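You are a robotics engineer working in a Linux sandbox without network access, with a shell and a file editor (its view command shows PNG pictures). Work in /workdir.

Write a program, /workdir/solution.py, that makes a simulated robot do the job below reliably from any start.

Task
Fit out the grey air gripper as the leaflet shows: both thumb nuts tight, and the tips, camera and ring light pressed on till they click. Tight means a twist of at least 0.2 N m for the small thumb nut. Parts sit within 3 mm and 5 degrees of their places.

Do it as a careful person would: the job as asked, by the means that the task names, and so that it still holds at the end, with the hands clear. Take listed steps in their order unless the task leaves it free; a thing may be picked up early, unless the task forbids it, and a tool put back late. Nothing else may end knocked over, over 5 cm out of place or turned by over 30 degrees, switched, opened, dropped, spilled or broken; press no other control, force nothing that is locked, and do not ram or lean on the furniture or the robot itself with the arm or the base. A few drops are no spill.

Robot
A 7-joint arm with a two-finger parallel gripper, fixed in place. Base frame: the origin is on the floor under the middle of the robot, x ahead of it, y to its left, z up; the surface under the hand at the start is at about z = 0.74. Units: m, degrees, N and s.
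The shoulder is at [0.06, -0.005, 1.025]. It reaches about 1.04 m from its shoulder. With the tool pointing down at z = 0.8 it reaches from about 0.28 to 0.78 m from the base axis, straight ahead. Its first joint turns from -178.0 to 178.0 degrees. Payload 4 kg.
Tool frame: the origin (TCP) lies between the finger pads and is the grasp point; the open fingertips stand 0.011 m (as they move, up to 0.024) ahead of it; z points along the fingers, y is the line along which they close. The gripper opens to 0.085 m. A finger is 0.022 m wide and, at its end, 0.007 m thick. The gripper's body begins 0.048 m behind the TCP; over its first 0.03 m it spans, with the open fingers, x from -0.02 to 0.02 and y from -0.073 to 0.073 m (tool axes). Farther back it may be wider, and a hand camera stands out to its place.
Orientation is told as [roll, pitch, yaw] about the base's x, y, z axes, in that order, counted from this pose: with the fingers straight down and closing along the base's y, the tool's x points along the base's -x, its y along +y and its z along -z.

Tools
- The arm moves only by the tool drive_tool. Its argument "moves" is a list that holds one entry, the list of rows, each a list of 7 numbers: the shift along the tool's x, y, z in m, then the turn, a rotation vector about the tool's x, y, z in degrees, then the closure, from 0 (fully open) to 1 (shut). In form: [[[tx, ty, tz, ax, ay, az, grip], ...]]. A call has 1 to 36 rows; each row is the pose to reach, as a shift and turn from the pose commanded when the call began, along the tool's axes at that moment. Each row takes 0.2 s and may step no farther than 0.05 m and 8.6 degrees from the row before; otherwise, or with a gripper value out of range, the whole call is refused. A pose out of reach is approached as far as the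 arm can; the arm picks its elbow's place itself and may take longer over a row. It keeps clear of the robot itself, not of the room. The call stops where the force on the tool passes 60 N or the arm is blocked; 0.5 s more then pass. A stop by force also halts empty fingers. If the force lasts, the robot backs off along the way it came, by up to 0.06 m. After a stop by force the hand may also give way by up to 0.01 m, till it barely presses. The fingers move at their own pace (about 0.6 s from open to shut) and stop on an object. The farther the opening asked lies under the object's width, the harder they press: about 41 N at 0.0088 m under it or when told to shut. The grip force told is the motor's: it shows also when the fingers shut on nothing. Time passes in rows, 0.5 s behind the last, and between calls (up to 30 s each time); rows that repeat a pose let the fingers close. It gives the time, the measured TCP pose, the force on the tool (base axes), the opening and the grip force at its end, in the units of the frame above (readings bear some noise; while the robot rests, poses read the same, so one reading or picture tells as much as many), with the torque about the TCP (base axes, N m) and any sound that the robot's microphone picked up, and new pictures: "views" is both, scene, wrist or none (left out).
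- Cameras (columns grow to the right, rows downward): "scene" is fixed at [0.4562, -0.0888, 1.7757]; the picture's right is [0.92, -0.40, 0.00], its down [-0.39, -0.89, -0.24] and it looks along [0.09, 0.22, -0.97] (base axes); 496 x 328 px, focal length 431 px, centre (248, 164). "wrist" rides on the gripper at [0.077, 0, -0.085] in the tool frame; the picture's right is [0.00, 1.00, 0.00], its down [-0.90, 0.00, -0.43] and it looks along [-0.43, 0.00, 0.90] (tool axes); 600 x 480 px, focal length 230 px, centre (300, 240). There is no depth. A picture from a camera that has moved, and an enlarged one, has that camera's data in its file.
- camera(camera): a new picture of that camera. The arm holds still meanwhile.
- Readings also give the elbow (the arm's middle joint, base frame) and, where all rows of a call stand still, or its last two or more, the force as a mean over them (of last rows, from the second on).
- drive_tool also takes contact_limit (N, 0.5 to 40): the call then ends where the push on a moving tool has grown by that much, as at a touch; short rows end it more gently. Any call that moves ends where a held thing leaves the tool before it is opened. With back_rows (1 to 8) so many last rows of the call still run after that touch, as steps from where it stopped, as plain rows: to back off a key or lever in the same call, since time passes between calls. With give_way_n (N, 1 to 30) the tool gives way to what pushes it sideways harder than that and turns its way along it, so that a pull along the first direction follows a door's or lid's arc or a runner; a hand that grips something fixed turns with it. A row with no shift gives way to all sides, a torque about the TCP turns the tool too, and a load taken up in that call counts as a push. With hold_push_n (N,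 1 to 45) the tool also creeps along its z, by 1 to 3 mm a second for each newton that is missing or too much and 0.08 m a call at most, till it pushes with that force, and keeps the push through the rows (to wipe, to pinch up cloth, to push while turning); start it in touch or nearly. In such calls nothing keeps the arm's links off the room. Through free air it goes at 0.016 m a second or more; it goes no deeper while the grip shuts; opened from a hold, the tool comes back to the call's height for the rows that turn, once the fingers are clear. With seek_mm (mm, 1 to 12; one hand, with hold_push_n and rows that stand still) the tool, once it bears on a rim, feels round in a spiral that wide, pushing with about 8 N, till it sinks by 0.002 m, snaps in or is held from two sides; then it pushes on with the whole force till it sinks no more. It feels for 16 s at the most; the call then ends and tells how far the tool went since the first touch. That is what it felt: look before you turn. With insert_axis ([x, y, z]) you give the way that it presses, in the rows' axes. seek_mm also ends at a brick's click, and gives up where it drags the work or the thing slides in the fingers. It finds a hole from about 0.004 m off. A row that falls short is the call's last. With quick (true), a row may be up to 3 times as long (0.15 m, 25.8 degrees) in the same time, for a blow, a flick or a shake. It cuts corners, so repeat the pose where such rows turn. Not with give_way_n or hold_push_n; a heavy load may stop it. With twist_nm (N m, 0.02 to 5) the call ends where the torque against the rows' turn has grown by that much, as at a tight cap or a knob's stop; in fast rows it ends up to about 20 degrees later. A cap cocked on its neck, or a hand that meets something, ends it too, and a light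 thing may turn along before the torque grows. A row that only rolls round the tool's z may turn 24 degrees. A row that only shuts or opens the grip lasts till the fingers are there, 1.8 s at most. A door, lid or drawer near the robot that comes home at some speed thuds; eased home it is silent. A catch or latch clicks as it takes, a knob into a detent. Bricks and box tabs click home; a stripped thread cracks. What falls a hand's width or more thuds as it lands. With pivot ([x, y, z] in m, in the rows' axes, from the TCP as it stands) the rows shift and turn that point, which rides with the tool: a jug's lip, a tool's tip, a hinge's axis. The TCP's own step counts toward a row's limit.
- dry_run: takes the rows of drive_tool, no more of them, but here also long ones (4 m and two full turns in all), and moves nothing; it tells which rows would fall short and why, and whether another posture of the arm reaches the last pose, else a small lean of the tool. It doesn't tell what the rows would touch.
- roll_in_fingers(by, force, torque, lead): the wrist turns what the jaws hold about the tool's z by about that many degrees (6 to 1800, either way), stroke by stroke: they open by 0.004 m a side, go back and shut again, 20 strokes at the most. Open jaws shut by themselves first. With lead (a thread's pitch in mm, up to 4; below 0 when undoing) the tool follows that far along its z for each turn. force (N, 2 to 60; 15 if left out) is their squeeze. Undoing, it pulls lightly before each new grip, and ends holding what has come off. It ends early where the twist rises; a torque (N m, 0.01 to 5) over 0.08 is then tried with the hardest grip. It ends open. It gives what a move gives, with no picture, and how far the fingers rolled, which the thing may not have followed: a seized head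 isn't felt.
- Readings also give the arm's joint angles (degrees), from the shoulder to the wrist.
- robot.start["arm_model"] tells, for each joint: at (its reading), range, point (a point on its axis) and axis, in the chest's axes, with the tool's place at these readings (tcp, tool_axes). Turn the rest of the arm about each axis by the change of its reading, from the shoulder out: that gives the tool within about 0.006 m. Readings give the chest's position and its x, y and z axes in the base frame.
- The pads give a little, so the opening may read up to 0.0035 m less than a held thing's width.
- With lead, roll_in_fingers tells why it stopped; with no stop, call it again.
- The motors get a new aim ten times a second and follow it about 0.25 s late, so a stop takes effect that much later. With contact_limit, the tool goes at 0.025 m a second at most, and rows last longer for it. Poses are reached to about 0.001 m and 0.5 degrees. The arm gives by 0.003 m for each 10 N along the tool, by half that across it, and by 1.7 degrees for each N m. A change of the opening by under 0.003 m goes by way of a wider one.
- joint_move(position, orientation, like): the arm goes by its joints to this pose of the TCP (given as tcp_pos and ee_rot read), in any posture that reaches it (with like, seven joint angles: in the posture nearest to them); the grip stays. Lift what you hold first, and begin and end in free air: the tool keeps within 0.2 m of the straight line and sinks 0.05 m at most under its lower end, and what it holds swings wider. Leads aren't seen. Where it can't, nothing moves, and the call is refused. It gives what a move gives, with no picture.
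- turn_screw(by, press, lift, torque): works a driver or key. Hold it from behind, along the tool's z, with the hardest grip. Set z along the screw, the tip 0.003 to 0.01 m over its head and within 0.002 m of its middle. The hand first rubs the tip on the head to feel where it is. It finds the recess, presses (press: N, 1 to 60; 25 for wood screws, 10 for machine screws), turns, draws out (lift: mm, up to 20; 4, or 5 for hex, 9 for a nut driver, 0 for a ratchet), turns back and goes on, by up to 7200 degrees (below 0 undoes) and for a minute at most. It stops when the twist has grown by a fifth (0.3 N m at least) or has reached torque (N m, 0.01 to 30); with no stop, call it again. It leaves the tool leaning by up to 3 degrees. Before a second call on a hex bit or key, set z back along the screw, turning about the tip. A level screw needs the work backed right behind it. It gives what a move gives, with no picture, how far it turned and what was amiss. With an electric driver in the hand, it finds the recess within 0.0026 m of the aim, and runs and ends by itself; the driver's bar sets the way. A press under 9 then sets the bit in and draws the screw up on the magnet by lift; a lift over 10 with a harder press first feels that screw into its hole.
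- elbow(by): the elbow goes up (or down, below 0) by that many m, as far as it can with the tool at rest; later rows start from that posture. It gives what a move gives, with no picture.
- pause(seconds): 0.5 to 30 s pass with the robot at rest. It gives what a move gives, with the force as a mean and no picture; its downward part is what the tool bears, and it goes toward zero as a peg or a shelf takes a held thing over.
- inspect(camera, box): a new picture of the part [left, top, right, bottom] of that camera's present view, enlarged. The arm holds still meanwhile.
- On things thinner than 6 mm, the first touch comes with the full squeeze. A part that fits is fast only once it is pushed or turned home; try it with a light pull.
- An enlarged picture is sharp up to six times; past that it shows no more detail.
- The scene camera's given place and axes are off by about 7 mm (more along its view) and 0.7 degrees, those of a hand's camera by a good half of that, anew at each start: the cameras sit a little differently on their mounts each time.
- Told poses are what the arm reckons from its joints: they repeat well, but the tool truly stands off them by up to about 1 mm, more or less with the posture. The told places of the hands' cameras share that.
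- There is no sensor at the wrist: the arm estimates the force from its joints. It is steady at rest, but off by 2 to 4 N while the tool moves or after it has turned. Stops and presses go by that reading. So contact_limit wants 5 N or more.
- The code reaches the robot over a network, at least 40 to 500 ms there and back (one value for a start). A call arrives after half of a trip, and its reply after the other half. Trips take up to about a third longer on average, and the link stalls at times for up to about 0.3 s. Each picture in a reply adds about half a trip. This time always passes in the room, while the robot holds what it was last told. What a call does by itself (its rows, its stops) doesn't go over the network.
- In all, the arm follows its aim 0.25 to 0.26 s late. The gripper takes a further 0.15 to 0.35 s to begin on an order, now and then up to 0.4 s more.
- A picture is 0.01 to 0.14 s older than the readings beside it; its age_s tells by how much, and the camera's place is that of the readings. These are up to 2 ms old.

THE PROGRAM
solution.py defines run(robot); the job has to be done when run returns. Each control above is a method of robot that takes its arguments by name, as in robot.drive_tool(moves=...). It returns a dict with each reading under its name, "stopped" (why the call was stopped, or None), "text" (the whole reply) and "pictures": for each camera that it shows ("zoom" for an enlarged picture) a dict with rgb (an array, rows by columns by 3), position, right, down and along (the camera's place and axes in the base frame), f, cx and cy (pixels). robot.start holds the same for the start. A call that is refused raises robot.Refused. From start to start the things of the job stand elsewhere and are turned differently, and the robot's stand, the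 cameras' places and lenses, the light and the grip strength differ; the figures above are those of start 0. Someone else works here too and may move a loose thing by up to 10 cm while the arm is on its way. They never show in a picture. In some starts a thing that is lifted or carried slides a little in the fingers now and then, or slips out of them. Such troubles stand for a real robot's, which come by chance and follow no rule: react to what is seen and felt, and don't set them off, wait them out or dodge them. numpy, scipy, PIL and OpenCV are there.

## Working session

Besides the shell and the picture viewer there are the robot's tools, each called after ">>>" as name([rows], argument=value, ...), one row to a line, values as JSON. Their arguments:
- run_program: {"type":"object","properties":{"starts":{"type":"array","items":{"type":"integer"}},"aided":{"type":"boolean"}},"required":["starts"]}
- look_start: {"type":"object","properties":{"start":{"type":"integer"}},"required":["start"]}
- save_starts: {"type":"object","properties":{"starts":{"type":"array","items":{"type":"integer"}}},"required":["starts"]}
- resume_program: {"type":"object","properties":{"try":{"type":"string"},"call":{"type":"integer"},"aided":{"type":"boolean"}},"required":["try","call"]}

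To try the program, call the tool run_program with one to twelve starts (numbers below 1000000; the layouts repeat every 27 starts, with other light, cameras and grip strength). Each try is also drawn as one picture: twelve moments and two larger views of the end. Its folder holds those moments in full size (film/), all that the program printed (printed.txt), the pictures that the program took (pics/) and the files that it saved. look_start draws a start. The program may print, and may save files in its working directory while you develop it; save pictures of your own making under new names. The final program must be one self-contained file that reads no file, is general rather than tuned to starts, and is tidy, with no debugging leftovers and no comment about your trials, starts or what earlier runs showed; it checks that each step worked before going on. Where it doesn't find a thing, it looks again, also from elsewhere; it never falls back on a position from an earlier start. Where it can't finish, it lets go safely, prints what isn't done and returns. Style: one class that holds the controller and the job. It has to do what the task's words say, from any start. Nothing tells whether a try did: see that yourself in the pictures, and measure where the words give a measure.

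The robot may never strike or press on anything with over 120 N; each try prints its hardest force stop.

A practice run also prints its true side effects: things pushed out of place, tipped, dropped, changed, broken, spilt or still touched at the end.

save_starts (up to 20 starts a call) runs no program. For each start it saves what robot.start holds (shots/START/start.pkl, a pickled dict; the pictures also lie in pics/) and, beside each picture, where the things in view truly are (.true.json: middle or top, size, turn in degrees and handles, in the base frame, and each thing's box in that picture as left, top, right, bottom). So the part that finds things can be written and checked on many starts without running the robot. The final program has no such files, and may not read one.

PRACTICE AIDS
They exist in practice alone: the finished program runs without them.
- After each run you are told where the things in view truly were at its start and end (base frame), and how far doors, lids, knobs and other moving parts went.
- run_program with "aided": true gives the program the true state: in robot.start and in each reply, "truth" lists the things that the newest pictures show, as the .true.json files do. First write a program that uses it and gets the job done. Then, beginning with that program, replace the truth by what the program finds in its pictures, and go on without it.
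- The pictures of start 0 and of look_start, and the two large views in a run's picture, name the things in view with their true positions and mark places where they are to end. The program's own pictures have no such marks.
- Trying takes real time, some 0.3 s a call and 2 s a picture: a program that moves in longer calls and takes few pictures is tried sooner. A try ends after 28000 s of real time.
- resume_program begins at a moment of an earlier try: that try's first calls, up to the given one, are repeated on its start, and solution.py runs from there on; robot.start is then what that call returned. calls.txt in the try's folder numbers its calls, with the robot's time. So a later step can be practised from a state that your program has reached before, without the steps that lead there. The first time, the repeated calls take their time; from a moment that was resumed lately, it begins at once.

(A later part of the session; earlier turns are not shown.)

```bash
cd /workdir && cat src/f_job.py
```

```text
# ---------------------------------------------------------------------------- the job

SURVEY_HEIGHT, OVER_LEAFLET = TABLE + 330, TABLE + 380
STROKE = 112.0
TIGHT, NUT_TORQUE = 0.2, 0.35
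NUT_RADIUS = 12.8
TIME_ALLOWED = 2400.0
SETBACKS_ALLOWED, SETBACKS_IN_A_ROW = 20, 7
LOOKOUTS = [(0, -100, 120), (0, 60, 40), (0, 60, -40), (0, -100, -120), (-280, 0, -90), (-250, -250, -60),
            (0, -300, 0), (250, -250, 60), (280, 0, 90)]
NUDGES = [(0, 0), (0, 0), (1.3, 0), (-1.3, 0), (0, 1.2), (0, -1.2), (2.6, 0), (-2.6, 0)]


def viewpoint(spot, height, roll, aside=0.0):
    """A pose of the tool at that height from which its camera sees the spot, clear of the fingers."""
    T = with_roll(level(*spot[:2], height) @ POINTING_DOWN, roll)
    return within_reach(T @ pose((0.2 * (height - HAND_EYE[2] - spot[2]) - HAND_EYE[0], aside, 0)), EASY_REACH)


def offset(part, other):
    """How far the middles of two parts are apart."""
    return length(middle_of(part) - middle_of(other))


class Fitter:
    """Controls the arm and fits out the gripper. A step that fails raises RuntimeError and is tried anew."""

    def __init__(self, robot):
        self.robot = robot
        self.catches = 0
        self.read(robot.start)
        self.aim, self.opening = self.tool, FULL_OPENING
        self.mount = inverse(self.tool) @ told_camera(robot.start["pictures"]["wrist"])
        self.first_view = self.wrist_view(robot.start["pictures"]["wrist"])
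        self.table = table_colour(self.first_view)
        self.body = self.leaflet = self.held = None
        self.loose, self.seats = [], leaflet_seats()
        self.surveyed = self.finished = False
        self.free_force = self.force

    # ------------------------------------------------------------------ moving

    def read(self, reply):
        """Notes the readings, and counts the catches that hold: each snaps as it takes and pops as it lets go."""
        self.reply = reply
        turn = Rotation.from_euler("xyz", reply["ee_rot"], degrees=True).as_rotvec(degrees=True)
        self.tool = pose(1000 * np.array(reply["tcp_pos"]), turn) @ POINTING_DOWN
        self.width, self.force = 1000 * reply["grip_width"], np.array(reply["force"])
        heard = str(reply.get("heard"))
        self.catches += heard.count("snap") + heard.count("click") - heard.count("pop")

    def drive(self, path, openings=None, touching=False, **options):
        """Runs the poses as rows and tells whether they were cut short.

        Rows count from the commanded pose. In free air that is where the tool is; in touch it has to be reckoned.
        """
        rows = list(zip(path, openings or itertools.repeat(self.opening)))
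        while rows:
            batch = list(itertools.takewhile(lambda row: turn_between(self.aim, row[0]) < 165, rows[:36]))
            rows, back = rows[len(batch):], inverse(self.aim)
            moves = [np.r_[(back @ T)[:3, 3] / 1000, turn_of(back @ T), 1 - opening / FULL_OPENING].tolist()
                     for T, opening in batch]
            self.read(self.robot.drive_tool(moves=[moves], **options))
            self.aim, self.opening = batch[-1]
            stopped = self.reply["stopped"]
            if not touching or "now the measured one" in str(stopped):
                self.aim = self.tool
            elif stopped:
                self.aim = raised(self.aim, self.tool[2, 3] - self.aim[2, 3])
            if self.held and not self.grips(self.held.width):
                self.note_slip()
            if stopped:
                return True
        return False

    def note_slip(self):
        """The held part has slipped: once the fingers rest, it is either gone or hangs by its thin end."""
        kind, T = self.held.kind, self.tool @ self.held.pose
        self.held = None
        self.drive([self.aim] * 3, touching=True)
        if self.width > 3:
            sag = apply(T, kind.bulk.corners)[:, 2].max() - lowest(hand(self.width), self.tool)
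            self.held = Record(kind=kind, width=self.width, pose=inverse(self.tool) @ raised(T, -sag))
        raise RuntimeError(f"the {kind.name} slipped")

    def follow(self, path, **options):
        """Runs a path through free air to its end."""
        if self.drive(path + path[-1:], **options):
            raise RuntimeError(f"the arm was stopped: {self.reply['stopped']}")
        if apart(self.tool, path[-1]) > 6 or turn_between(self.tool, path[-1]) > 3:
            raise RuntimeError("the arm fell short of a pose")

    def move(self, T, step=10.0, **options):
        self.follow(line(self.aim, T, step), **options)

    def set_fingers(self, opening):
        self.drive([self.aim], [opening], touching=True)

    def grips(self, width):
        return -4 < self.width - width < 2

    def riders(self):
        """What moves with the tool, as (shape, pose in the tool's frame)."""
        return hand(self.width) + ([(self.held.kind.bulk, self.held.pose)] if self.held else [])

    def straighten(self):
        """Brings the arm back into its plain posture if shoulder or wrist has flipped over, or the elbow has sagged."""
        if min(self.reply["joint angles"][1::4]) < 0:
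            self.drive(climb(self.aim, OVER_LEAFLET, 15))
            with contextlib.suppress(self.robot.Refused):
                self.unwind(within_reach(with_roll(pose(self.aim[:3, 3]) @ POINTING_DOWN, 0)))
            log("unflipped", self.reply["joint angles"])  #DEV
        elif length(1000 * np.array(self.reply["elbow"]) - arm_at(self.tool)[0]) > 150:
            self.read(self.robot.elbow(by=0.3))
            log("elbow", self.reply["joint angles"])  #DEV
            self.aim = self.tool

    def travel(self, T):
        """Goes up, across and down to T, the slower the less room there is. A part is carried low, round things."""
        if wrist_bend(self.tool)[0, 2] < -0.3:
            self.straighten()
        riders, obstacles = self.riders(), self.obstacles()
        floor = (min if self.held else max)(self.aim[2, 3], T[2, 3])

        def route(bulge):
            path = crossing(swing(self.aim, T, bulge), floor, riders, obstacles)
            return max(P[2, 3] for P in path) + 0.12 * abs(bulge), path

        def leg(end, top):
            room = path_clearance(riders, climb(end, top[2, 3], 15), obstacles, 12)
            return climb(end, top[2, 3], np.clip(3 * room, 10, 35)) if top[2, 3] > end[2, 3] + 1 else [end]

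        _, across = min(map(route, (0, 50, -50, 100, -100, 150, -150) if self.held else [0]), key=first)
        up, down = leg(self.aim, across[0]), leg(T, across[-1])
        across = [P for A, B in zip(up[-1:] + across[1:], across[1:]) for P in line(A, B, 48, 8.4)]
        self.follow(up + up[-1:] * (len(up) > 1) + across)
        if apart(down[-1], T) > 1:
            self.follow(down[-2::-1] + [T])

    def unwind(self, T):
        """Goes to T by the joints, into the plain posture with the elbow up."""
        like = [bearing(arm_at(T)[1] - SHOULDER), 45, 0, 70, 0, 65, roll_of(T)]
        angles = Rotation.from_matrix((T @ POINTING_DOWN)[:3, :3]).as_euler("xyz", degrees=True)
        self.read(self.robot.joint_move(position=(T[:3, 3] / 1000).tolist(), orientation=angles.tolist(),
                                        like=np.array(like).tolist()))
        self.aim = self.tool

    # ------------------------------------------------------------------ looking

    def wrist_view(self, picture):
        return make_view(picture, self.tool @ self.mount, [(hand_shape(round(self.width), False), inverse(self.mount))])

    def look(self):
        return self.wrist_view(self.robot.camera(camera="wrist")["pictures"]["wrist"])

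    def look_closely(self, things, margin=8.0):
        """An enlarged picture of these (shape, pose)."""
        points = apply(inverse(self.tool @ self.mount), np.vstack([apply(T, thing.corners) for thing, T in things]))
        pixels, whole = project(self.first_view, points), np.array(self.first_view.rgb.shape[1::-1])
        needed = np.ptp(pixels, axis=0) + 2 * margin * self.first_view.f / points[:, 2].mean()
        size = np.round(whole * np.clip(np.ceil(120 * (needed / whole).max()), 20, 120) / 120)
        corner = np.round(np.clip((pixels.min(0) + pixels.max(0) - size) / 2, 0, whole - size))
        reply = self.robot.inspect(camera="wrist", box=np.r_[corner, corner + size].astype(int).tolist())
        return self.wrist_view(reply["pictures"]["zoom"])

    def fixed_things(self, but=None):
        things = [(BODY_BULK, self.body), (LEAFLET_BULK, self.leaflet)]
        things += [(seat.kind.bulk, seat.pose) for seat in self.seats if seat is not but]
        return [(thing, T) for thing, T in things if T is not None]

    def obstacles(self, but=None):
        return self.fixed_things(but) + [(part.kind.bulk, part.pose) for part in self.loose if part is not but]

    def find_body(self):
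        """Finds the gripper's body and the leaflet roughly, from high up; gives the last wide picture."""
        picture = self.robot.start["pictures"]["scene"]
        camera = told_camera(picture)
        scene = make_view(picture, camera, [(hand_shape(round(self.width)), inverse(camera) @ self.tool)])
        views = [scene, self.first_view]
        look_for = functools.partial(find_large_thing, colour=is_grey, thing=BODY_BULK, surround=BODY_SURROUND,
                                     heights=(0, 52, 80), widest=170)
        spots = [look_for(views, around=(400, 0), radius=950, yaws=range(0, 360, 10))[:3, 3]]
        spots += [apply(level(*SHOULDER[:2], TABLE, yaw), (560, 0, 0)) for yaw in (0, 25, 50, 75, -25, -50, -75)]
        roll = 125 * np.sign(self.reply["joint angles"][-1] or 1)
        for spot in spots:
            self.unwind(viewpoint(spot, SURVEY_HEIGHT, roll))
            views.append(self.look())
            guess = look_for(views[-1:], around=spot, radius=330, yaws=range(0, 360, 6))
            guesses = [guess @ level(0, y, 0, yaw) for yaw in (0, 180) for y in (-20, -7, 7)]
            self.body, share = settle([self.look_closely([(BODY_BULK, guess)], 30)], BODY, guesses,
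                                      (10, 10, 0, 0, 0, 5), (16, 12, 8, 5, 3, 3))
            log("body", self.body[:2, 3], bearing(self.body[:, 0]), share)  #DEV
            if share > 0.4:
                self.leaflet, share = find_leaflet(views, self.body)
                log("leaflet", self.leaflet[:2, 3], bearing(self.leaflet[:, 0]), share)  #DEV
                return views[-1]
        raise RuntimeError("the gripper's body was not found")

    def survey(self):
        """Goes round the body to measure it and the camera's mount, and to find the parts."""
        wide, close = [self.first_view, self.find_body()], []
        side = np.sign(roll_of(self.tool))
        for roll, height in ((125, 210), (45, 300), (-45, 210), (-125, 300)):
            T = viewpoint(self.body[:3, 3], TABLE + height, side * roll)
            self.travel(within_reach(T @ pose((20, -50 * np.sign(side * roll), 0)), EASY_REACH))
            wide.append(self.look())
            close.append(self.look_closely([(BODY_BULK, self.body)], 15))
        mount, self.body, shares = calibrate(close, self.mount, self.body)
        log("calib", self.body[:2, 3], bearing(self.body[:, 0]), mount[:3, 3] - HAND_EYE, turn_of(inverse(NOMINAL_MOUNT) @ mount), shares)  #DEV
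        if shares.min() < 0.5:
            raise RuntimeError("the gripper's body could not be measured")
        for view in wide:
            view.camera = view.camera @ inverse(self.mount) @ mount
            view.screens = [(screen, inverse(mount)) for screen, _ in view.screens]
        self.mount, self.table = mount, np.median([table_colour(view) for view in wide], axis=0)
        self.leaflet, share = find_leaflet(wide, self.body)
        log("leaflet", self.leaflet[:2, 3], bearing(self.leaflet[:, 0]), share)  #DEV
        for view in wide:
            self.note_parts(view)
        self.surveyed = True
        for part in self.loose: log(" ", part.kind.name, part.pose[:3, 3], turn_of(part.pose), part.dev)  #DEV

    def note_parts(self, view):
        """Brings the list of loose parts up to date from a wide picture.

        A sighting isn't sure if it is faint, or in line with the assembly, since the part may then lie on that.
        """
        sightings = [(part.score, part) for part in self.loose
                     if part.stray or not is_missing(view, self.table, part, self.obstacles(part))]
        strays = [(part.kind.bulk, part.pose) for part in self.loose if part.stray]
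        for part in spot_parts(view, self.table, self.body, self.fixed_things() + strays):
            part.score -= 0.0005 * apart(view.camera, part.pose)
            in_line = behind(self.fixed_things(), view.camera[:3, 3], [middle_of(part)], 12).any()
            part.sure = part.score > 0.38 and not in_line
            sightings.append((part.score + 0.1, part))
        self.loose = []
        for _, part in sorted(sightings, key=first, reverse=True):
            kind, alike = part.kind, self.known(part.kind)
            twin = next((other for other in alike if offset(other, part) < 0.5 * kind.bulk.radius + 5), None)
            is_spare = len(alike) >= len(self.free_seats(kind))
            overlaps = clearance([(kind.bulk, np.eye(4))], part.pose, self.obstacles()) < -3
            if twin:
                twin.sure = twin.sure or part.sure
            elif part.score > 0.55 or not (is_spare or overlaps):
                self.loose.append(part)

    def look_from(self, spot, height, roll, aside=0.0):
        """A wide picture of the spot, from that height or as much higher as the hand needs."""
        poses = (viewpoint(spot, z, roll, aside) for z in itertools.count(height, 20))
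        self.travel(next(T for T in poses if clearance(hand(FULL_OPENING), T, self.obstacles(), 25) >= 25))
        if self.opening < FULL_OPENING:
            self.set_fingers(FULL_OPENING)
        return self.look()

    def known(self, kind):
        """The loose parts of this kind, the best to take first."""
        return sorted((part for part in self.loose if part.kind is kind),
                      key=lambda part: (not part.stray, part.score < 0.3, apart(part.pose, self.body)))

    def forget(self, kind):
        self.loose = [part for part in self.loose if part.kind is not kind]

    def search(self, kind):
        """Looks from more and more places till each part of this kind is clearly seen, wherever it lies."""
        spots = [(np.r_[self.tool[:2, 3], TABLE], np.clip(roll_of(self.tool), -120, 120))]
        spots += [(apply(self.body, (x, y, 0)), roll) for x, y, roll in LOOKOUTS]
        spots += [(apply(level(*SHOULDER[:2], TABLE, bearing(self.body[:3, 3] - SHOULDER) + yaw), (700, 0, 0)), 0)
                  for yaw in (40, 75, 0, -40, -75)]
        views, examined = [], []
        for spot, roll in spots:
            if sum(part.sure for part in self.known(kind)) >= len(self.free_seats(kind)):
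                return
< truncated lines 273-486 >
...n_hand = pose(miss[:3, 3] * (1, 0, 1), turn_of(miss) * (0, 1, 0)) @ inverse(plan.hold.pose)
        self.set_fingers(0)
        log("  grip", self.width, (self.tool - T)[:3, 3], self.reply["force"])  #DEV
        self.loose = [other for other in self.loose if other is not part]
        if not self.grips(plan.hold.width):
            self.set_fingers(plan.opening)
            self.move(corner, 5)
            raise RuntimeError(f"the fingers missed the {part.kind.name}")
        self.held = Record(kind=part.kind, width=plan.hold.width, pose=in_hand)
        corner = pose(plan.leaving.sidestep) @ T
        self.follow(line(self.aim, raised(T, 2), 4) + line(raised(T, 2), corner, 5) + [corner]
                    + climb(corner, corner[2, 3] + 30, 10))

    def hover_over(self, places):
        """Carries the held part over the best of the places and measures its hold; gives the plan and the picture."""
        kind = self.held.kind
        for _ in range(3):
            placing = plan_placing(kind, self.held.width, inverse(self.held.pose), places, self.obstacles(), self.tool)
            if not placing:
                break
            self.travel(placing.hover)
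            poses = self.tool @ self.held.pose, raised(placing.place.pose, -8)
            view = self.look_closely([(kind.bulk, T) for T in poses], 14)
            self.measure_held(view)
            T = placing.place.pose @ inverse(self.held.pose)
            if apart(T, placing.tool) < 2.5 and turn_between(T, placing.tool) < 3:
                return placing, view
        raise RuntimeError(f"the {kind.name} sits badly in the fingers")

    def lower(self, T, entry):
        """Lowers the tool toward T till it, or what it holds, bears; gives how far it stays over T."""
        self.move(raised(T, entry + 3), 8, contact_limit=8)
        self.free_force = self.force
        self.drive(line(self.aim, raised(T, entry + 2), 2) + line(raised(T, entry + 2), raised(T, -7), 2),
                   touching=True, contact_limit=6)
        log("  lower", (self.tool - T)[:3, 3], self.reply["force"], bool(self.reply["stopped"]), self.catches)  #DEV
        return self.tool[2, 3] - T[2, 3]

    def bear(self, way, force, give, catches=np.inf):
        """Bears ever harder in a direction till it feels that force, has gone as far as give or so many catches hold.

        Gives the greatest force that it felt.
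        """
        start, felt = self.tool, 0.0
        for _ in range(10):
            if felt > force or (self.tool - start)[:3, 3] @ way > give or self.catches >= catches:
                break
            step = np.clip((force - felt) / 2.2, 1.5, 4.5)
            self.drive(line(self.aim, pose(way * step) @ self.aim, 1.6), touching=True)
            felt = max(felt, (self.free_force - self.force) @ way)
            log("  bear", (self.tool - start)[:3, 3], self.force - self.free_force, self.width, self.catches)  #DEV
        return felt

    def let_go(self, rise):
        """Eases the load on the held part, opens the fingers and lifts them clear."""
        held, self.held = self.held, None
        self.drive(line(self.aim, raised(self.tool, -1.5 * held.kind.snaps), 4), touching=True)
        self.set_fingers(held.width + FINGER_ROOM - 2)
        self.follow(climb(self.aim, self.aim[2, 3] + rise, 10))

    def put_down(self, places):
        """Stands the held part on the table."""
        kind = self.held.kind
        placing, _ = self.hover_over(places)
        self.lower(placing.place.pose @ inverse(self.held.pose), 3)
        self.loose.append(Record(kind=kind, pose=placing.place.pose, score=1.0, sure=True, stray=False, rivals=[]))
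        self.let_go(OVER_PARTS - lowest(hand(self.width), self.tool))

    def put_on(self, places):
        """Brings the held part home on one of the seats, and checks that it is there."""
        kind, catches = self.held.kind, self.catches + 1
        for nudge in NUDGES:
            placing, view = self.hover_over(places)
            seat = placing.place.seat
            home = self.measure_seat(view, seat) @ placing.place.spin
            T = home @ inverse(self.held.pose)
            T = pose(nudge[0] * np.cross(UP, T[:3, 1]) + nudge[1] * T[:3, 1]) @ T
            gap = self.lower(T, kind.entry)
            if gap < -4:
                raise RuntimeError(f"the {kind.name} does not bear on its seat")
            if gap < (3 if kind is FINGER else kind.entry - 3):
                break
            self.move(placing.hover, 6)
            if 0.7 < gap - kind.entry < 8:
                self.held.pose = inverse(self.tool) @ raised(self.tool @ self.held.pose, kind.entry - 0.5 - gap)
        else:
            raise RuntimeError(f"the {kind.name} does not go onto its seat")
        if kind.snaps:
            self.bear(-UP, 25, gap + 1, catches)
        seat.pose = home
        self.let_go(kind.entry + HOVER + 12)
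        self.check_seated(seat, home)
        seat.fast = kind is FINGER or (kind.snaps and self.catches >= catches)

    def press_home(self, seat):
        """Presses with the fingertips on a part that is on its seat but may not be home."""
        kind, home = seat.kind, self.seat_pose(seat)
        opening = 26 * (kind is RING)
        top = kind.bulk.corners[kind.bulk.corners[:, 2] == kind.bulk.high[2]].mean(0)
        hold = raised(pose(top), tip_ahead(opening)) @ POINTING_DOWN
        places = [Record(pose=home @ pose(top, (0, 0, yaw)) @ pose(-top)) for yaw in range(0, 360, 30)]
        placing = plan_placing(kind, opening, hold, places, self.obstacles(seat), self.tool)
        if not placing:
            raise RuntimeError(f"the hand can't get at the {kind.name}")
        self.travel(placing.hover)
        self.check_seated(seat, seat.pose)
        self.set_fingers(opening)
        gap = self.lower(placing.tool, kind.entry)
        felt = self.bear(-UP, 19, gap + 3)
        gap, catches = self.tool[2, 3] - placing.tool[2, 3], self.catches
        log("  pressed", felt, gap, catches)  #DEV
        self.drive(line(self.aim, raised(self.tool, 3), 5))
        self.move(placing.hover)
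        self.check_seated(seat, seat.pose)
        if felt < 15 or gap > 1.8 or self.catches < catches:
            raise RuntimeError(f"the {kind.name} does not click")
        seat.fast = True

    def fit(self, kind):
        """Fits one more part of this kind, by way of a free spot on the table where it lies awkwardly."""
        vacancies = wanted = len(self.free_seats(kind))
        misses = 0
        for _ in range(12):
            if len(self.known(kind)) < wanted:
                self.search(kind)
                wanted = min(len(self.known(kind)), vacancies)
            if len(self.free_seats(kind)) < vacancies:
                return
            if not wanted:
                raise RuntimeError(f"no {kind.name} was found")
            if found := self.close_in(kind):
                part, plan = found
                if plan.places:
                    self.pick(part, plan)
                    if plan.places[0].seat:
                        return self.put_on(plan.places)
                    self.put_down(plan.places)
                else:
                    self.shove(part, plan)
            misses = 0 if found else misses + 1
            if misses % 4 == 3:
                self.forget(kind)
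        raise RuntimeError(f"no good hold on the {kind.name} was found")

    # ------------------------------------------------------------------ tightening nuts

    def spin_down(self, grip, depth):
        """Runs a nut that far down its stud with light strokes about this tool pose; they slip once it is home."""
        width, lead = NUT.grips[0].width, THREAD_PITCH * STROKE / 360
        sweep = np.linspace(STROKE / 2, -STROKE / 2, 6)
        for strokes in np.arange(3 * np.ceil(depth / lead / 3)).reshape(-1, 3):
            path = []
            for stroke in strokes:
                path += [grip @ level(0, 0, min(stroke * lead, depth), angle) for angle in sweep]
                path += [grip @ level(0, 0, min((stroke + k / 5) * lead, depth), -angle)
                         for k, angle in enumerate(sweep)]
            if self.drive(path, ([width + 7] * 6 + [width - 4.7] * 6) * 3, touching=True):
                raise RuntimeError(f"the arm was stopped: {self.reply['stopped']}")
            log("  strokes", self.tool[:3, 3], self.reply["force"], self.width, self.reply["gripper_force"])  #DEV
        self.drive([self.aim @ level(0, 0, 0, angle - STROKE / 2) for angle in sweep], [width + 7] * 6)

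    def twist(self):
        """Twists the nut between the fingers with the hardest grip; tells whether the full torque was felt."""
        self.set_fingers(0)
        strong = self.reply["gripper_force"] > 30
        self.read(self.robot.roll_in_fingers(by=50, lead=THREAD_PITCH, force=40, torque=NUT_TORQUE))
        self.aim, self.opening = self.tool, self.width
        log("  roll", strong, [l for l in self.reply["text"].splitlines() if l.startswith(("stop", "fing", "heard"))])  #DEV
        return strong and "rose to the torque" in self.reply["text"]

    def thumb(self, grip):
        """Thumbs a nut on with the back of the shut fingers, for when the pads slip; tells whether it stood the twist.

        It is done twice, half a facet apart, so that the push on the rim once adds to the twist. The push goes
        about straight out from the shoulder, so that two joints of the wrist share the load.
        """
        self.set_fingers(0)
        outward = np.clip(wrap(bearing(grip[:3, 3] - SHOULDER) + 5 - bearing(self.body[:, 1])), -18, 18)
        twists = []
        for yaw in (outward - 7.5, outward + 7.5):
            T = grip @ level(0, 0, -4, -yaw)
            inward = T[:3, 1] * np.sign(T[:3, 1] @ self.body[:3, 1])
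            onward = np.cross(UP, inward)
            beside = pose(-(NUT_RADIUS + 11) * inward - 3 * onward) @ T
            self.follow(line(self.aim, raised(beside, self.aim[2, 3] - beside[2, 3]), 10))
            self.move(beside, 8, contact_limit=10)
            self.free_force = self.force
            self.bear(inward, 25.5, 11)
            twists.append(self.bear(onward, 21, 6) * NUT_RADIUS / 1000)
            touch = self.tool
            self.follow(line(self.aim, touch, 6) + line(touch, pose(-7 * inward) @ touch, 4))
        log("  thumb", twists)  #DEV
        return np.mean(twists) > TIGHT

    def tighten(self, seat):
        """Screws a nut that is on its stud down and tightens it."""
        width, home = NUT.grips[0].width, TABLE + NUT_SEAT
        hold = min((level(0, 0, 5.5 + tip_ahead(width), yaw) @ POINTING_DOWN for yaw in (0, 180)),
                   key=lambda hold: abs(roll_of(self.seat_pose(seat) @ hold)))
        wound = level(0, 0, 0, STROKE / 2)
        tight = False
        for _ in range(4):
            self.travel(raised(self.seat_pose(seat) @ hold @ wound, 24))
            self.set_fingers(width + 7)
            stud = self.measure_seat(self.look_closely([(NUT.bulk, seat.pose)], 30), seat)
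            self.check_seated(seat, raised(stud, seat.pose[2, 3] - stud[2, 3]))
            left = np.clip(seat.pose[2, 3] - home, 0, THREAD_LENGTH)
            log("  nut left", seat.pose[2, 3] - home, tight)  #DEV
            if tight and left < 2.2:
                seat.fast = True
                return
            depth = THREAD_LENGTH if left > 4 else left + 0.3
            grip = raised(stud, home - stud[2, 3]) @ hold
            self.move(raised(grip @ wound, depth + 3), 8, contact_limit=10)
            self.spin_down(raised(grip, depth), depth)
            seat.pose = raised(seat.pose, home + 1 - seat.pose[2, 3])
            tight = self.twist()
            self.move(raised(self.aim, 16))
            tight = tight or self.thumb(grip)
        raise RuntimeError("a thumb nut does not come tight")

    # ------------------------------------------------------------------ the whole job

    def advance(self):
        """Does the next step of the leaflet."""
        due = [seat for seat in self.seats if not seat.fast]
        begun = [seat for seat in due if seat.kind is due[0].kind and seat.pose is not None]
        if not self.surveyed:
            self.survey()
        elif not due:
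            self.check_all()
        elif not begun:
            self.fit(due[0].kind)
        elif begun[0].kind is NUT:
            self.tighten(begun[0])
        else:
            self.press_home(begun[0])

    def find_room(self):
        """Brings the held part over a free spot of the table, upright if it can, unless it is over one already."""
        kind, T, obstacles = self.held.kind, self.tool @ self.held.pose, self.obstacles()
        drop = TABLE - lowest(self.riders(), self.tool)
        way_down = line(self.tool, raised(self.tool, drop), 10)
        if T[2, 2] > 0.98 and path_clearance(self.riders(), way_down, obstacles, 12) >= 12:
            return
        for rest in (kind.rests[0], pose((*-T[:2, 3], drop)) @ T):
            places = table_places(kind, roomy_spot(T[:3, 3], obstacles), [rest])
            if placing := plan_placing(kind, self.held.width, inverse(self.held.pose), places, obstacles, self.tool):
                return self.travel(placing.hover)

    def back_off(self, stuck):
        """After a setback: lays down what the fingers still hold, on the spot if stuck, and lifts the hand clear."""
        self.drive(line(self.aim, self.tool, 5))
        if self.held:
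            if not stuck:
                self.find_room()
            low = raised(self.aim, TABLE - 10 - lowest(self.riders(), self.tool))
            self.drive(line(self.aim, low, 3), touching=True, contact_limit=6)
            self.let_go(30)
        else:
            self.set_fingers(min(self.width + 6, FULL_OPENING))
        self.drive(climb(self.aim, TABLE + 250, 12))

    def attempt(self, step, *arguments):
        """Runs a step and tells whether it worked."""
        try:
            step(*arguments)
        except (RuntimeError, self.robot.Refused) as setback:
            print(f"Setback: {setback}")
            return False
        return True

    def work(self):
        """Goes on till the job is done, or till time or patience runs out."""
        setbacks = in_a_row = 0
        while not self.finished and self.reply["time"] < TIME_ALLOWED:
            if STOP_AFTER == "survey" and self.surveyed: return  #DEV
            if self.attempt(self.advance):
                in_a_row = 0
                continue
            setbacks, in_a_row = setbacks + 1, in_a_row + 1
            is_clear = any(self.attempt(self.back_off, stuck) for stuck in (False, False, False, True))
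            if not is_clear or setbacks == SETBACKS_ALLOWED or in_a_row == SETBACKS_IN_A_ROW:
                break
        undone = [seat.kind.name for seat in self.seats if not seat.fast]
        print("The air gripper is fitted out." if self.finished else "Not done: " + ", ".join(undone or ["last check"]))


def run(robot):
    Fitter(robot).work()
```

```bash
cd /workdir && sed -n 268,490p src/f_job.py
```

```text
                  for yaw in (40, 75, 0, -40, -75)]
        views, examined = [], []
        for spot, roll in spots:
            if sum(part.sure for part in self.known(kind)) >= len(self.free_seats(kind)):
                return
            views.append(self.look_from(spot, TABLE + 280, roll))
            self.note_parts(views[-1])
            if kind is RING:
                points = [self.seat_pose(seat)[:3, 3] + 10 * UP for seat in self.free_seats(kind) if len(views) > 4]
            else:
                alike = [seat for seat in self.seats if seat.kind is kind and seat.pose is not None]
                alike += [part for part in self.known(kind) if part.sure]
                points = stray_points(views, self.table, kind, [(kind.bulk, part.pose) for part in alike]
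                                      + [(LEAFLET_FACE, self.leaflet), (AIR_FITTINGS, self.body)])
            points = [point for point in points if all(length(point - other) > 25 for other in examined)]
            if points and len(examined) < 4:
                examined.append(points[0])
                self.examine(kind, points[0])

    def examine(self, kind, point):
        """Looks from all sides for a part that lies anyhow about this point, and notes it if it is there."""
        wide, close = [], []
        for roll, aside in ((45, -110), (45, 110), (0, 0), (-45, 110), (-45, -110)):
            wide.append(self.look_from(point, max(point[2] + 100, TABLE + 130), roll, aside))
            close.append(self.look_closely([(kind.bulk, pose(point - kind.bulk.middle))], 0.7 * kind.bulk.radius + 4))
        self.loose = [part for part in self.loose if part.kind is not kind or part.sure]
        seat = min(self.free_seats(kind), key=lambda seat: length(self.seat_pose(seat)[:3, 3] - point))
        home, others = self.seat_pose(seat), self.obstacles()
        guesses = stray_poses(wide, self.table, kind, point, others)
        guesses += [raised(home, by) for by in (0, 5, 10, 15) if length(home[:3, 3] - point) < 40]
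        T, share = settle(close, kind.shape, guesses, (3, 3, 3, 12, 12, 12), (5, 4, 3, 2, 1.5, 1, 0.7), others)
        log("  stray", apply(inverse(self.body), point), apply(inverse(self.body) @ T, kind.bulk.middle), angle_between(T[:3, 2], UP), share)  #DEV
        if share < 0.6:
            return
        if apart(T, home) < 2 and turn_between(pose_change(kind, home, T), np.eye(4)) < 4:
            seat.pose = home
        else:
            self.loose.append(Record(kind=kind, pose=T, score=2.0, sure=True, stray=True))

    def measure_part(self, old):
        """Looks closely at a loose part from where the hand is; gives it anew, or None if it isn't there."""
        kind = old.kind
        self.loose = [part for part in self.loose if part is not old]
        if old.stray:
            old.pose, share = refine([self.look_closely([(kind.bulk, old.pose)])], kind.shape, old.pose,
                                     (1, 1, 0.3, 0, 0, 0), (2, 1.5, 1, 0.7), self.obstacles())
            log("  stray again", share)  #DEV
            if share < 0.5:
                return None
            self.loose.append(old)
            return old
        self.note_parts(self.look())
        part = min((part for part in self.loose if part.kind is kind and offset(part, old) < 25),
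                   key=lambda part: offset(part, old), default=old)
        view = self.look_closely([(kind.bulk, part.pose), (kind.bulk, old.pose)])
        others = self.obstacles(part)
        T, share = refine([view], kind.shape, part.pose, (2, 2, 0, 0, 0, 4), (2.5, 1.5, 1, 0.7), others)
        log("  part", T[:3, 3], turn_of(T), share, part is old or part.dev)  #DEV
        if share < 0.93 or T[2, 2] < 0.9:
            rivals = [refine([view], kind.shape, guess, (3, 3, 0, 0, 0, 10), (4, 3, 2, 1.5, 1, 0.7), others)
                      for guess in [old.pose] + part.rivals]
            T, share = max((T, share), *rivals, key=lambda fit: evidence(view, kind.shape, *fit, others))
            log("  rival", T[:3, 3], turn_of(T), share)  #DEV
        if part is old:
            if share < 0.65:
                return None
            self.loose.append(old)
        part.pose = T
        return part

    def measure_held(self, view):
        """Finds how the upright part sits in the fingers, whose pads let it slide and swivel but keep it square.

        A slide downward looks much like a shift sideways, and is the likelier of the two when it is large.
        """
        kind, expected = self.held.kind, self.tool @ self.held.pose
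        pads = self.tool @ pose((0, 0, tip_ahead(self.width) - 6), (0, bearing(self.held.pose[[2, 0], 2]), 0))
        spin = 2 * any(grip.round and grip.width == self.held.width for grip in kind.grips)
        fit = functools.partial(settle, [view], kind.shape, frame=pads)
        T, share = fit([expected], (1, 1, 0.4, 0, 2, spin), (2.5, 1.5, 1, 0.7, 0.5))
        log("  held", (inverse(self.tool) @ T)[:3, 3] - self.held.pose[:3, 3], turn_of(inverse(self.tool) @ T @ inverse(self.held.pose)), share)  #DEV
        if apart(T, expected) > 1:
            slid, slid_share = fit([expected], (0.5, 1, 3, 0, 2, spin), (2.5, 1.5, 1, 0.7, 0.5))
            log("  held slid", (inverse(self.tool) @ slid)[:3, 3] - self.held.pose[:3, 3], slid_share)  #DEV
            if slid[2, 3] < expected[2, 3] and slid_share > share - 0.02:
                T, share = slid, slid_share
        if share < 0.6:
            guesses = [raised(pads @ pose((x, 0, 0), (0, tilt, 0)) @ inverse(pads) @ expected, z)
                       for x in (-4, 0, 4) for z in (3, -2, -7) for tilt in (-15, 0, 15)]
            T, share = fit(guesses + [expected], (2, 1, 2, 0.5, 8, 0), (4, 3, 2, 1, 0.7, 0.5))
            log("  held again", (inverse(self.tool) @ T)[:3, 3] - self.held.pose[:3, 3], turn_of(inverse(self.tool) @ T @ inverse(self.held.pose)), share)  #DEV
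        if share < 0.45:
            raise RuntimeError(f"the {kind.name} can't be made out in the fingers")
        self.held.pose = inverse(self.tool) @ T

    def measure_seat(self, view, seat):
        """Where the seat is as seen from here, by the edges of what it is on."""
        held = [(self.held.kind.bulk, self.tool @ self.held.pose)] if self.held else []
        if seat.host:
            thing, T, others = seat.host.kind.shape, seat.host.pose, self.obstacles(seat.host)
        else:
            thing, T, others = BODY, self.body, self.obstacles()[1:]
        seen, share = refine([view], thing, T, (0.7, 0.7, 0.2, 0, 0, 0.5), (2, 1.2, 0.8, 0.6), others + held,
                             pose((T @ seat.local)[:3, 3]))
        log("  seat", (seen @ seat.local - T @ seat.local)[:3, 3], turn_of(seen @ inverse(T))[2], share)  #DEV
        return (seen if share > 0.5 else T) @ seat.local

    def check_seated(self, seat, expected):
        """Looks for a part on its seat, and notes its pose there."""
        view = self.look_closely([(seat.kind.bulk, expected)])
        if seat.kind is NUT:
            guesses, play = [raised(expected, by) for by in (0, 2.5, -2.5)], (0.3, 0.3, 3, 0, 0, 0)
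        else:
            guesses, play = [expected], (0.6, 0.6, 0, 0, 0, 1.5 * (seat.kind.spin != ANY_SPIN))
        T, share = settle([view], seat.kind.shape, guesses, play, (2, 1.2, 0.8, 0.6), self.obstacles(seat))
        log("  seated", (T - expected)[:3, 3], turn_of(T @ inverse(expected))[2], share)  #DEV
        seat.pose = T if share > 0.5 else None
        if seat.pose is None:
            raise RuntimeError(f"the {seat.kind.name} is not on its seat")

    def check_all(self):
        """Measures every fitted part from two sides. What is off its place, or may have popped, is due again."""
        views = []
        for x in (-110, 110):
            self.travel(viewpoint(apply(self.body, (x, -80, 0)), TABLE + 250, 0))
            view = self.look_closely([(seat.kind.bulk, seat.pose) for seat in self.seats])
            seen, share = refine([view], BODY, self.body, (1, 1, 1, 0, 0, 0.5), (2, 1.5, 1), self.obstacles()[1:])
            log("final body", (seen - self.body)[:3, 3], share)  #DEV
            view.camera = self.body @ inverse(seen) @ view.camera
            views.append(view)
        pressed = [seat for seat in self.seats if seat.kind.snaps]
        doubtful = pressed * (self.catches < len(pressed))
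        for seat in self.seats:
            home = self.body @ (seat.host.local if seat.host else np.eye(4)) @ seat.local
            home = raised(home, -THREAD_LENGTH * (seat.kind is NUT))
            play = (1.5, 1.5, 3, 0, 0, 0) if seat.kind.spin == ANY_SPIN else (1.5, 1.5, 0, 0, 0, 3)
            T, share = refine(views, seat.kind.shape, home, play, (3, 2, 1.5, 1), self.obstacles(seat))
            log("final", seat.kind.name, (T - home)[:3, 3], turn_between(T, home), share)  #DEV
            if share < 0.35 or apart(T, home) > 3 or turn_between(T, home) > 5:
                doubtful.append(seat)
        for seat in doubtful:
            next((guest for guest in self.seats if guest.host is seat), seat).fast = False
        self.catches, self.finished = len(pressed), not doubtful
        if doubtful:
            raise RuntimeError(f"the {doubtful[0].kind.name} may not be home")

    # ------------------------------------------------------------------ handling parts

    def seat_pose(self, seat):
        return (seat.host.pose if seat.host else self.body) @ seat.local

    def free_seats(self, kind):
        return [seat for seat in self.seats if seat.kind is kind and seat.pose is None]

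    def walled_in(self):
        """The parts so close behind the bare body that they have to be moved before anything is fitted."""
        is_bare = all(seat.pose is None for seat in self.seats)
        return [part for part in self.loose
                if is_bare and distance(BODY_LEE, apply(inverse(self.body), [middle_of(part)]))[0] < 0]

    def choose(self, kind):
        """A part to move next and the plan for it: one of this kind, or else a neighbour that is in its way."""
        parts = self.known(kind)
        neighbours = [other for other in self.loose if other.kind is not kind and offset(other, parts[0]) < 90]
        places = [Record(seat=seat, spin=spin, pose=self.seat_pose(seat) @ spin)
                  for seat in self.free_seats(kind) for spin in kind.spins]
        for part in self.walled_in() + parts + neighbours:
            others = self.obstacles(part)
            plan = plan_transfer(part, places * (part.kind is kind), others, self.tool) or plan_shoving(part, others)
            if plan:
                return part, plan
        self.forget(kind)
        raise RuntimeError(f"the hand can't get at the {kind.name}")

    def close_in(self, kind):
        """Hovers over the next part to move; gives it with the plan, or None if it isn't as the plan needs it."""
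        planned, plan = self.choose(kind)
        log("pick", planned.kind.name, planned.pose[:3, 3], "cost", plan.cost, "w", plan.places and plan.hold.width, "lean", angle_between(plan.tool[:3, 2], -UP), "roll", roll_of(plan.tool), "room", plan.room, plan.coming.sidestep, plan.leaving.sidestep if plan.places else plan.stroke, "SHOVE" if not plan.places else "direct" if plan.places[0].seat else "REGRASP")  #DEV
        if self.opening > plan.opening:
            self.set_fingers(plan.opening)
        self.travel(plan.coming.hover)
        expected, part = planned.pose, self.measure_part(planned)
        if not part:
            return None
        T = pose_change(part.kind, expected, part.pose) @ plan.tool
        if (apart(T, plan.tool) > min(plan.room, 3) or turn_between(T, plan.tool) > 4
                or clearance(hand(plan.opening), T, self.obstacles(part)) < 0.6 * plan.room):
            return None
        plan.tool = T
        return part, plan

    def descend(self, plan):
        """Brings the hand down to the part that it hovers over; gives the pose from which it can rise again."""
        if self.opening != plan.opening:
            self.set_fingers(plan.opening)
        corner = pose(plan.coming.sidestep) @ plan.tool
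        down = climb(corner, self.aim[2, 3], 8)[::-1]
        self.follow(line(self.aim, down[0], 8) + down[1:] + [corner], contact_limit=10)
        try:
            self.move(plan.tool, 3, contact_limit=10)
        except RuntimeError:
            self.move(corner, 5)
            raise
        return corner

    def shove(self, part, plan):
        """Shoves the part that the hand hovers over along the table."""
        corner, end = self.descend(plan), pose(plan.stroke) @ plan.tool
        self.drive(line(self.aim, end, 2) + [end], contact_limit=10)
        log("  shoved", (self.tool - end)[:3, 3], self.reply["force"], self.reply["stopped"])  #DEV
        part.pose = pose((self.tool - plan.tool)[:3, 3] * (1, 1, 0)) @ part.pose
        self.follow(line(self.aim, plan.tool, 4) + [plan.tool] + line(plan.tool, corner, 5))
        self.follow(climb(corner, TABLE + 250, 10))

    def pick(self, part, plan):
        """Takes up the part that the hand hovers over."""
        corner, T = self.descend(plan), plan.tool
        miss = inverse(self.tool) @ T
        in_hand = pose(miss[:3, 3] * (1, 0, 1), turn_of(miss) * (0, 1, 0)) @ inverse(plan.hold.pose)
        self.set_fingers(0)
        log("  grip", self.width, (self.tool - T)[:3, 3], self.reply["force"])  #DEV
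        self.loose = [other for other in self.loose if other is not part]
        if not self.grips(plan.hold.width):
```

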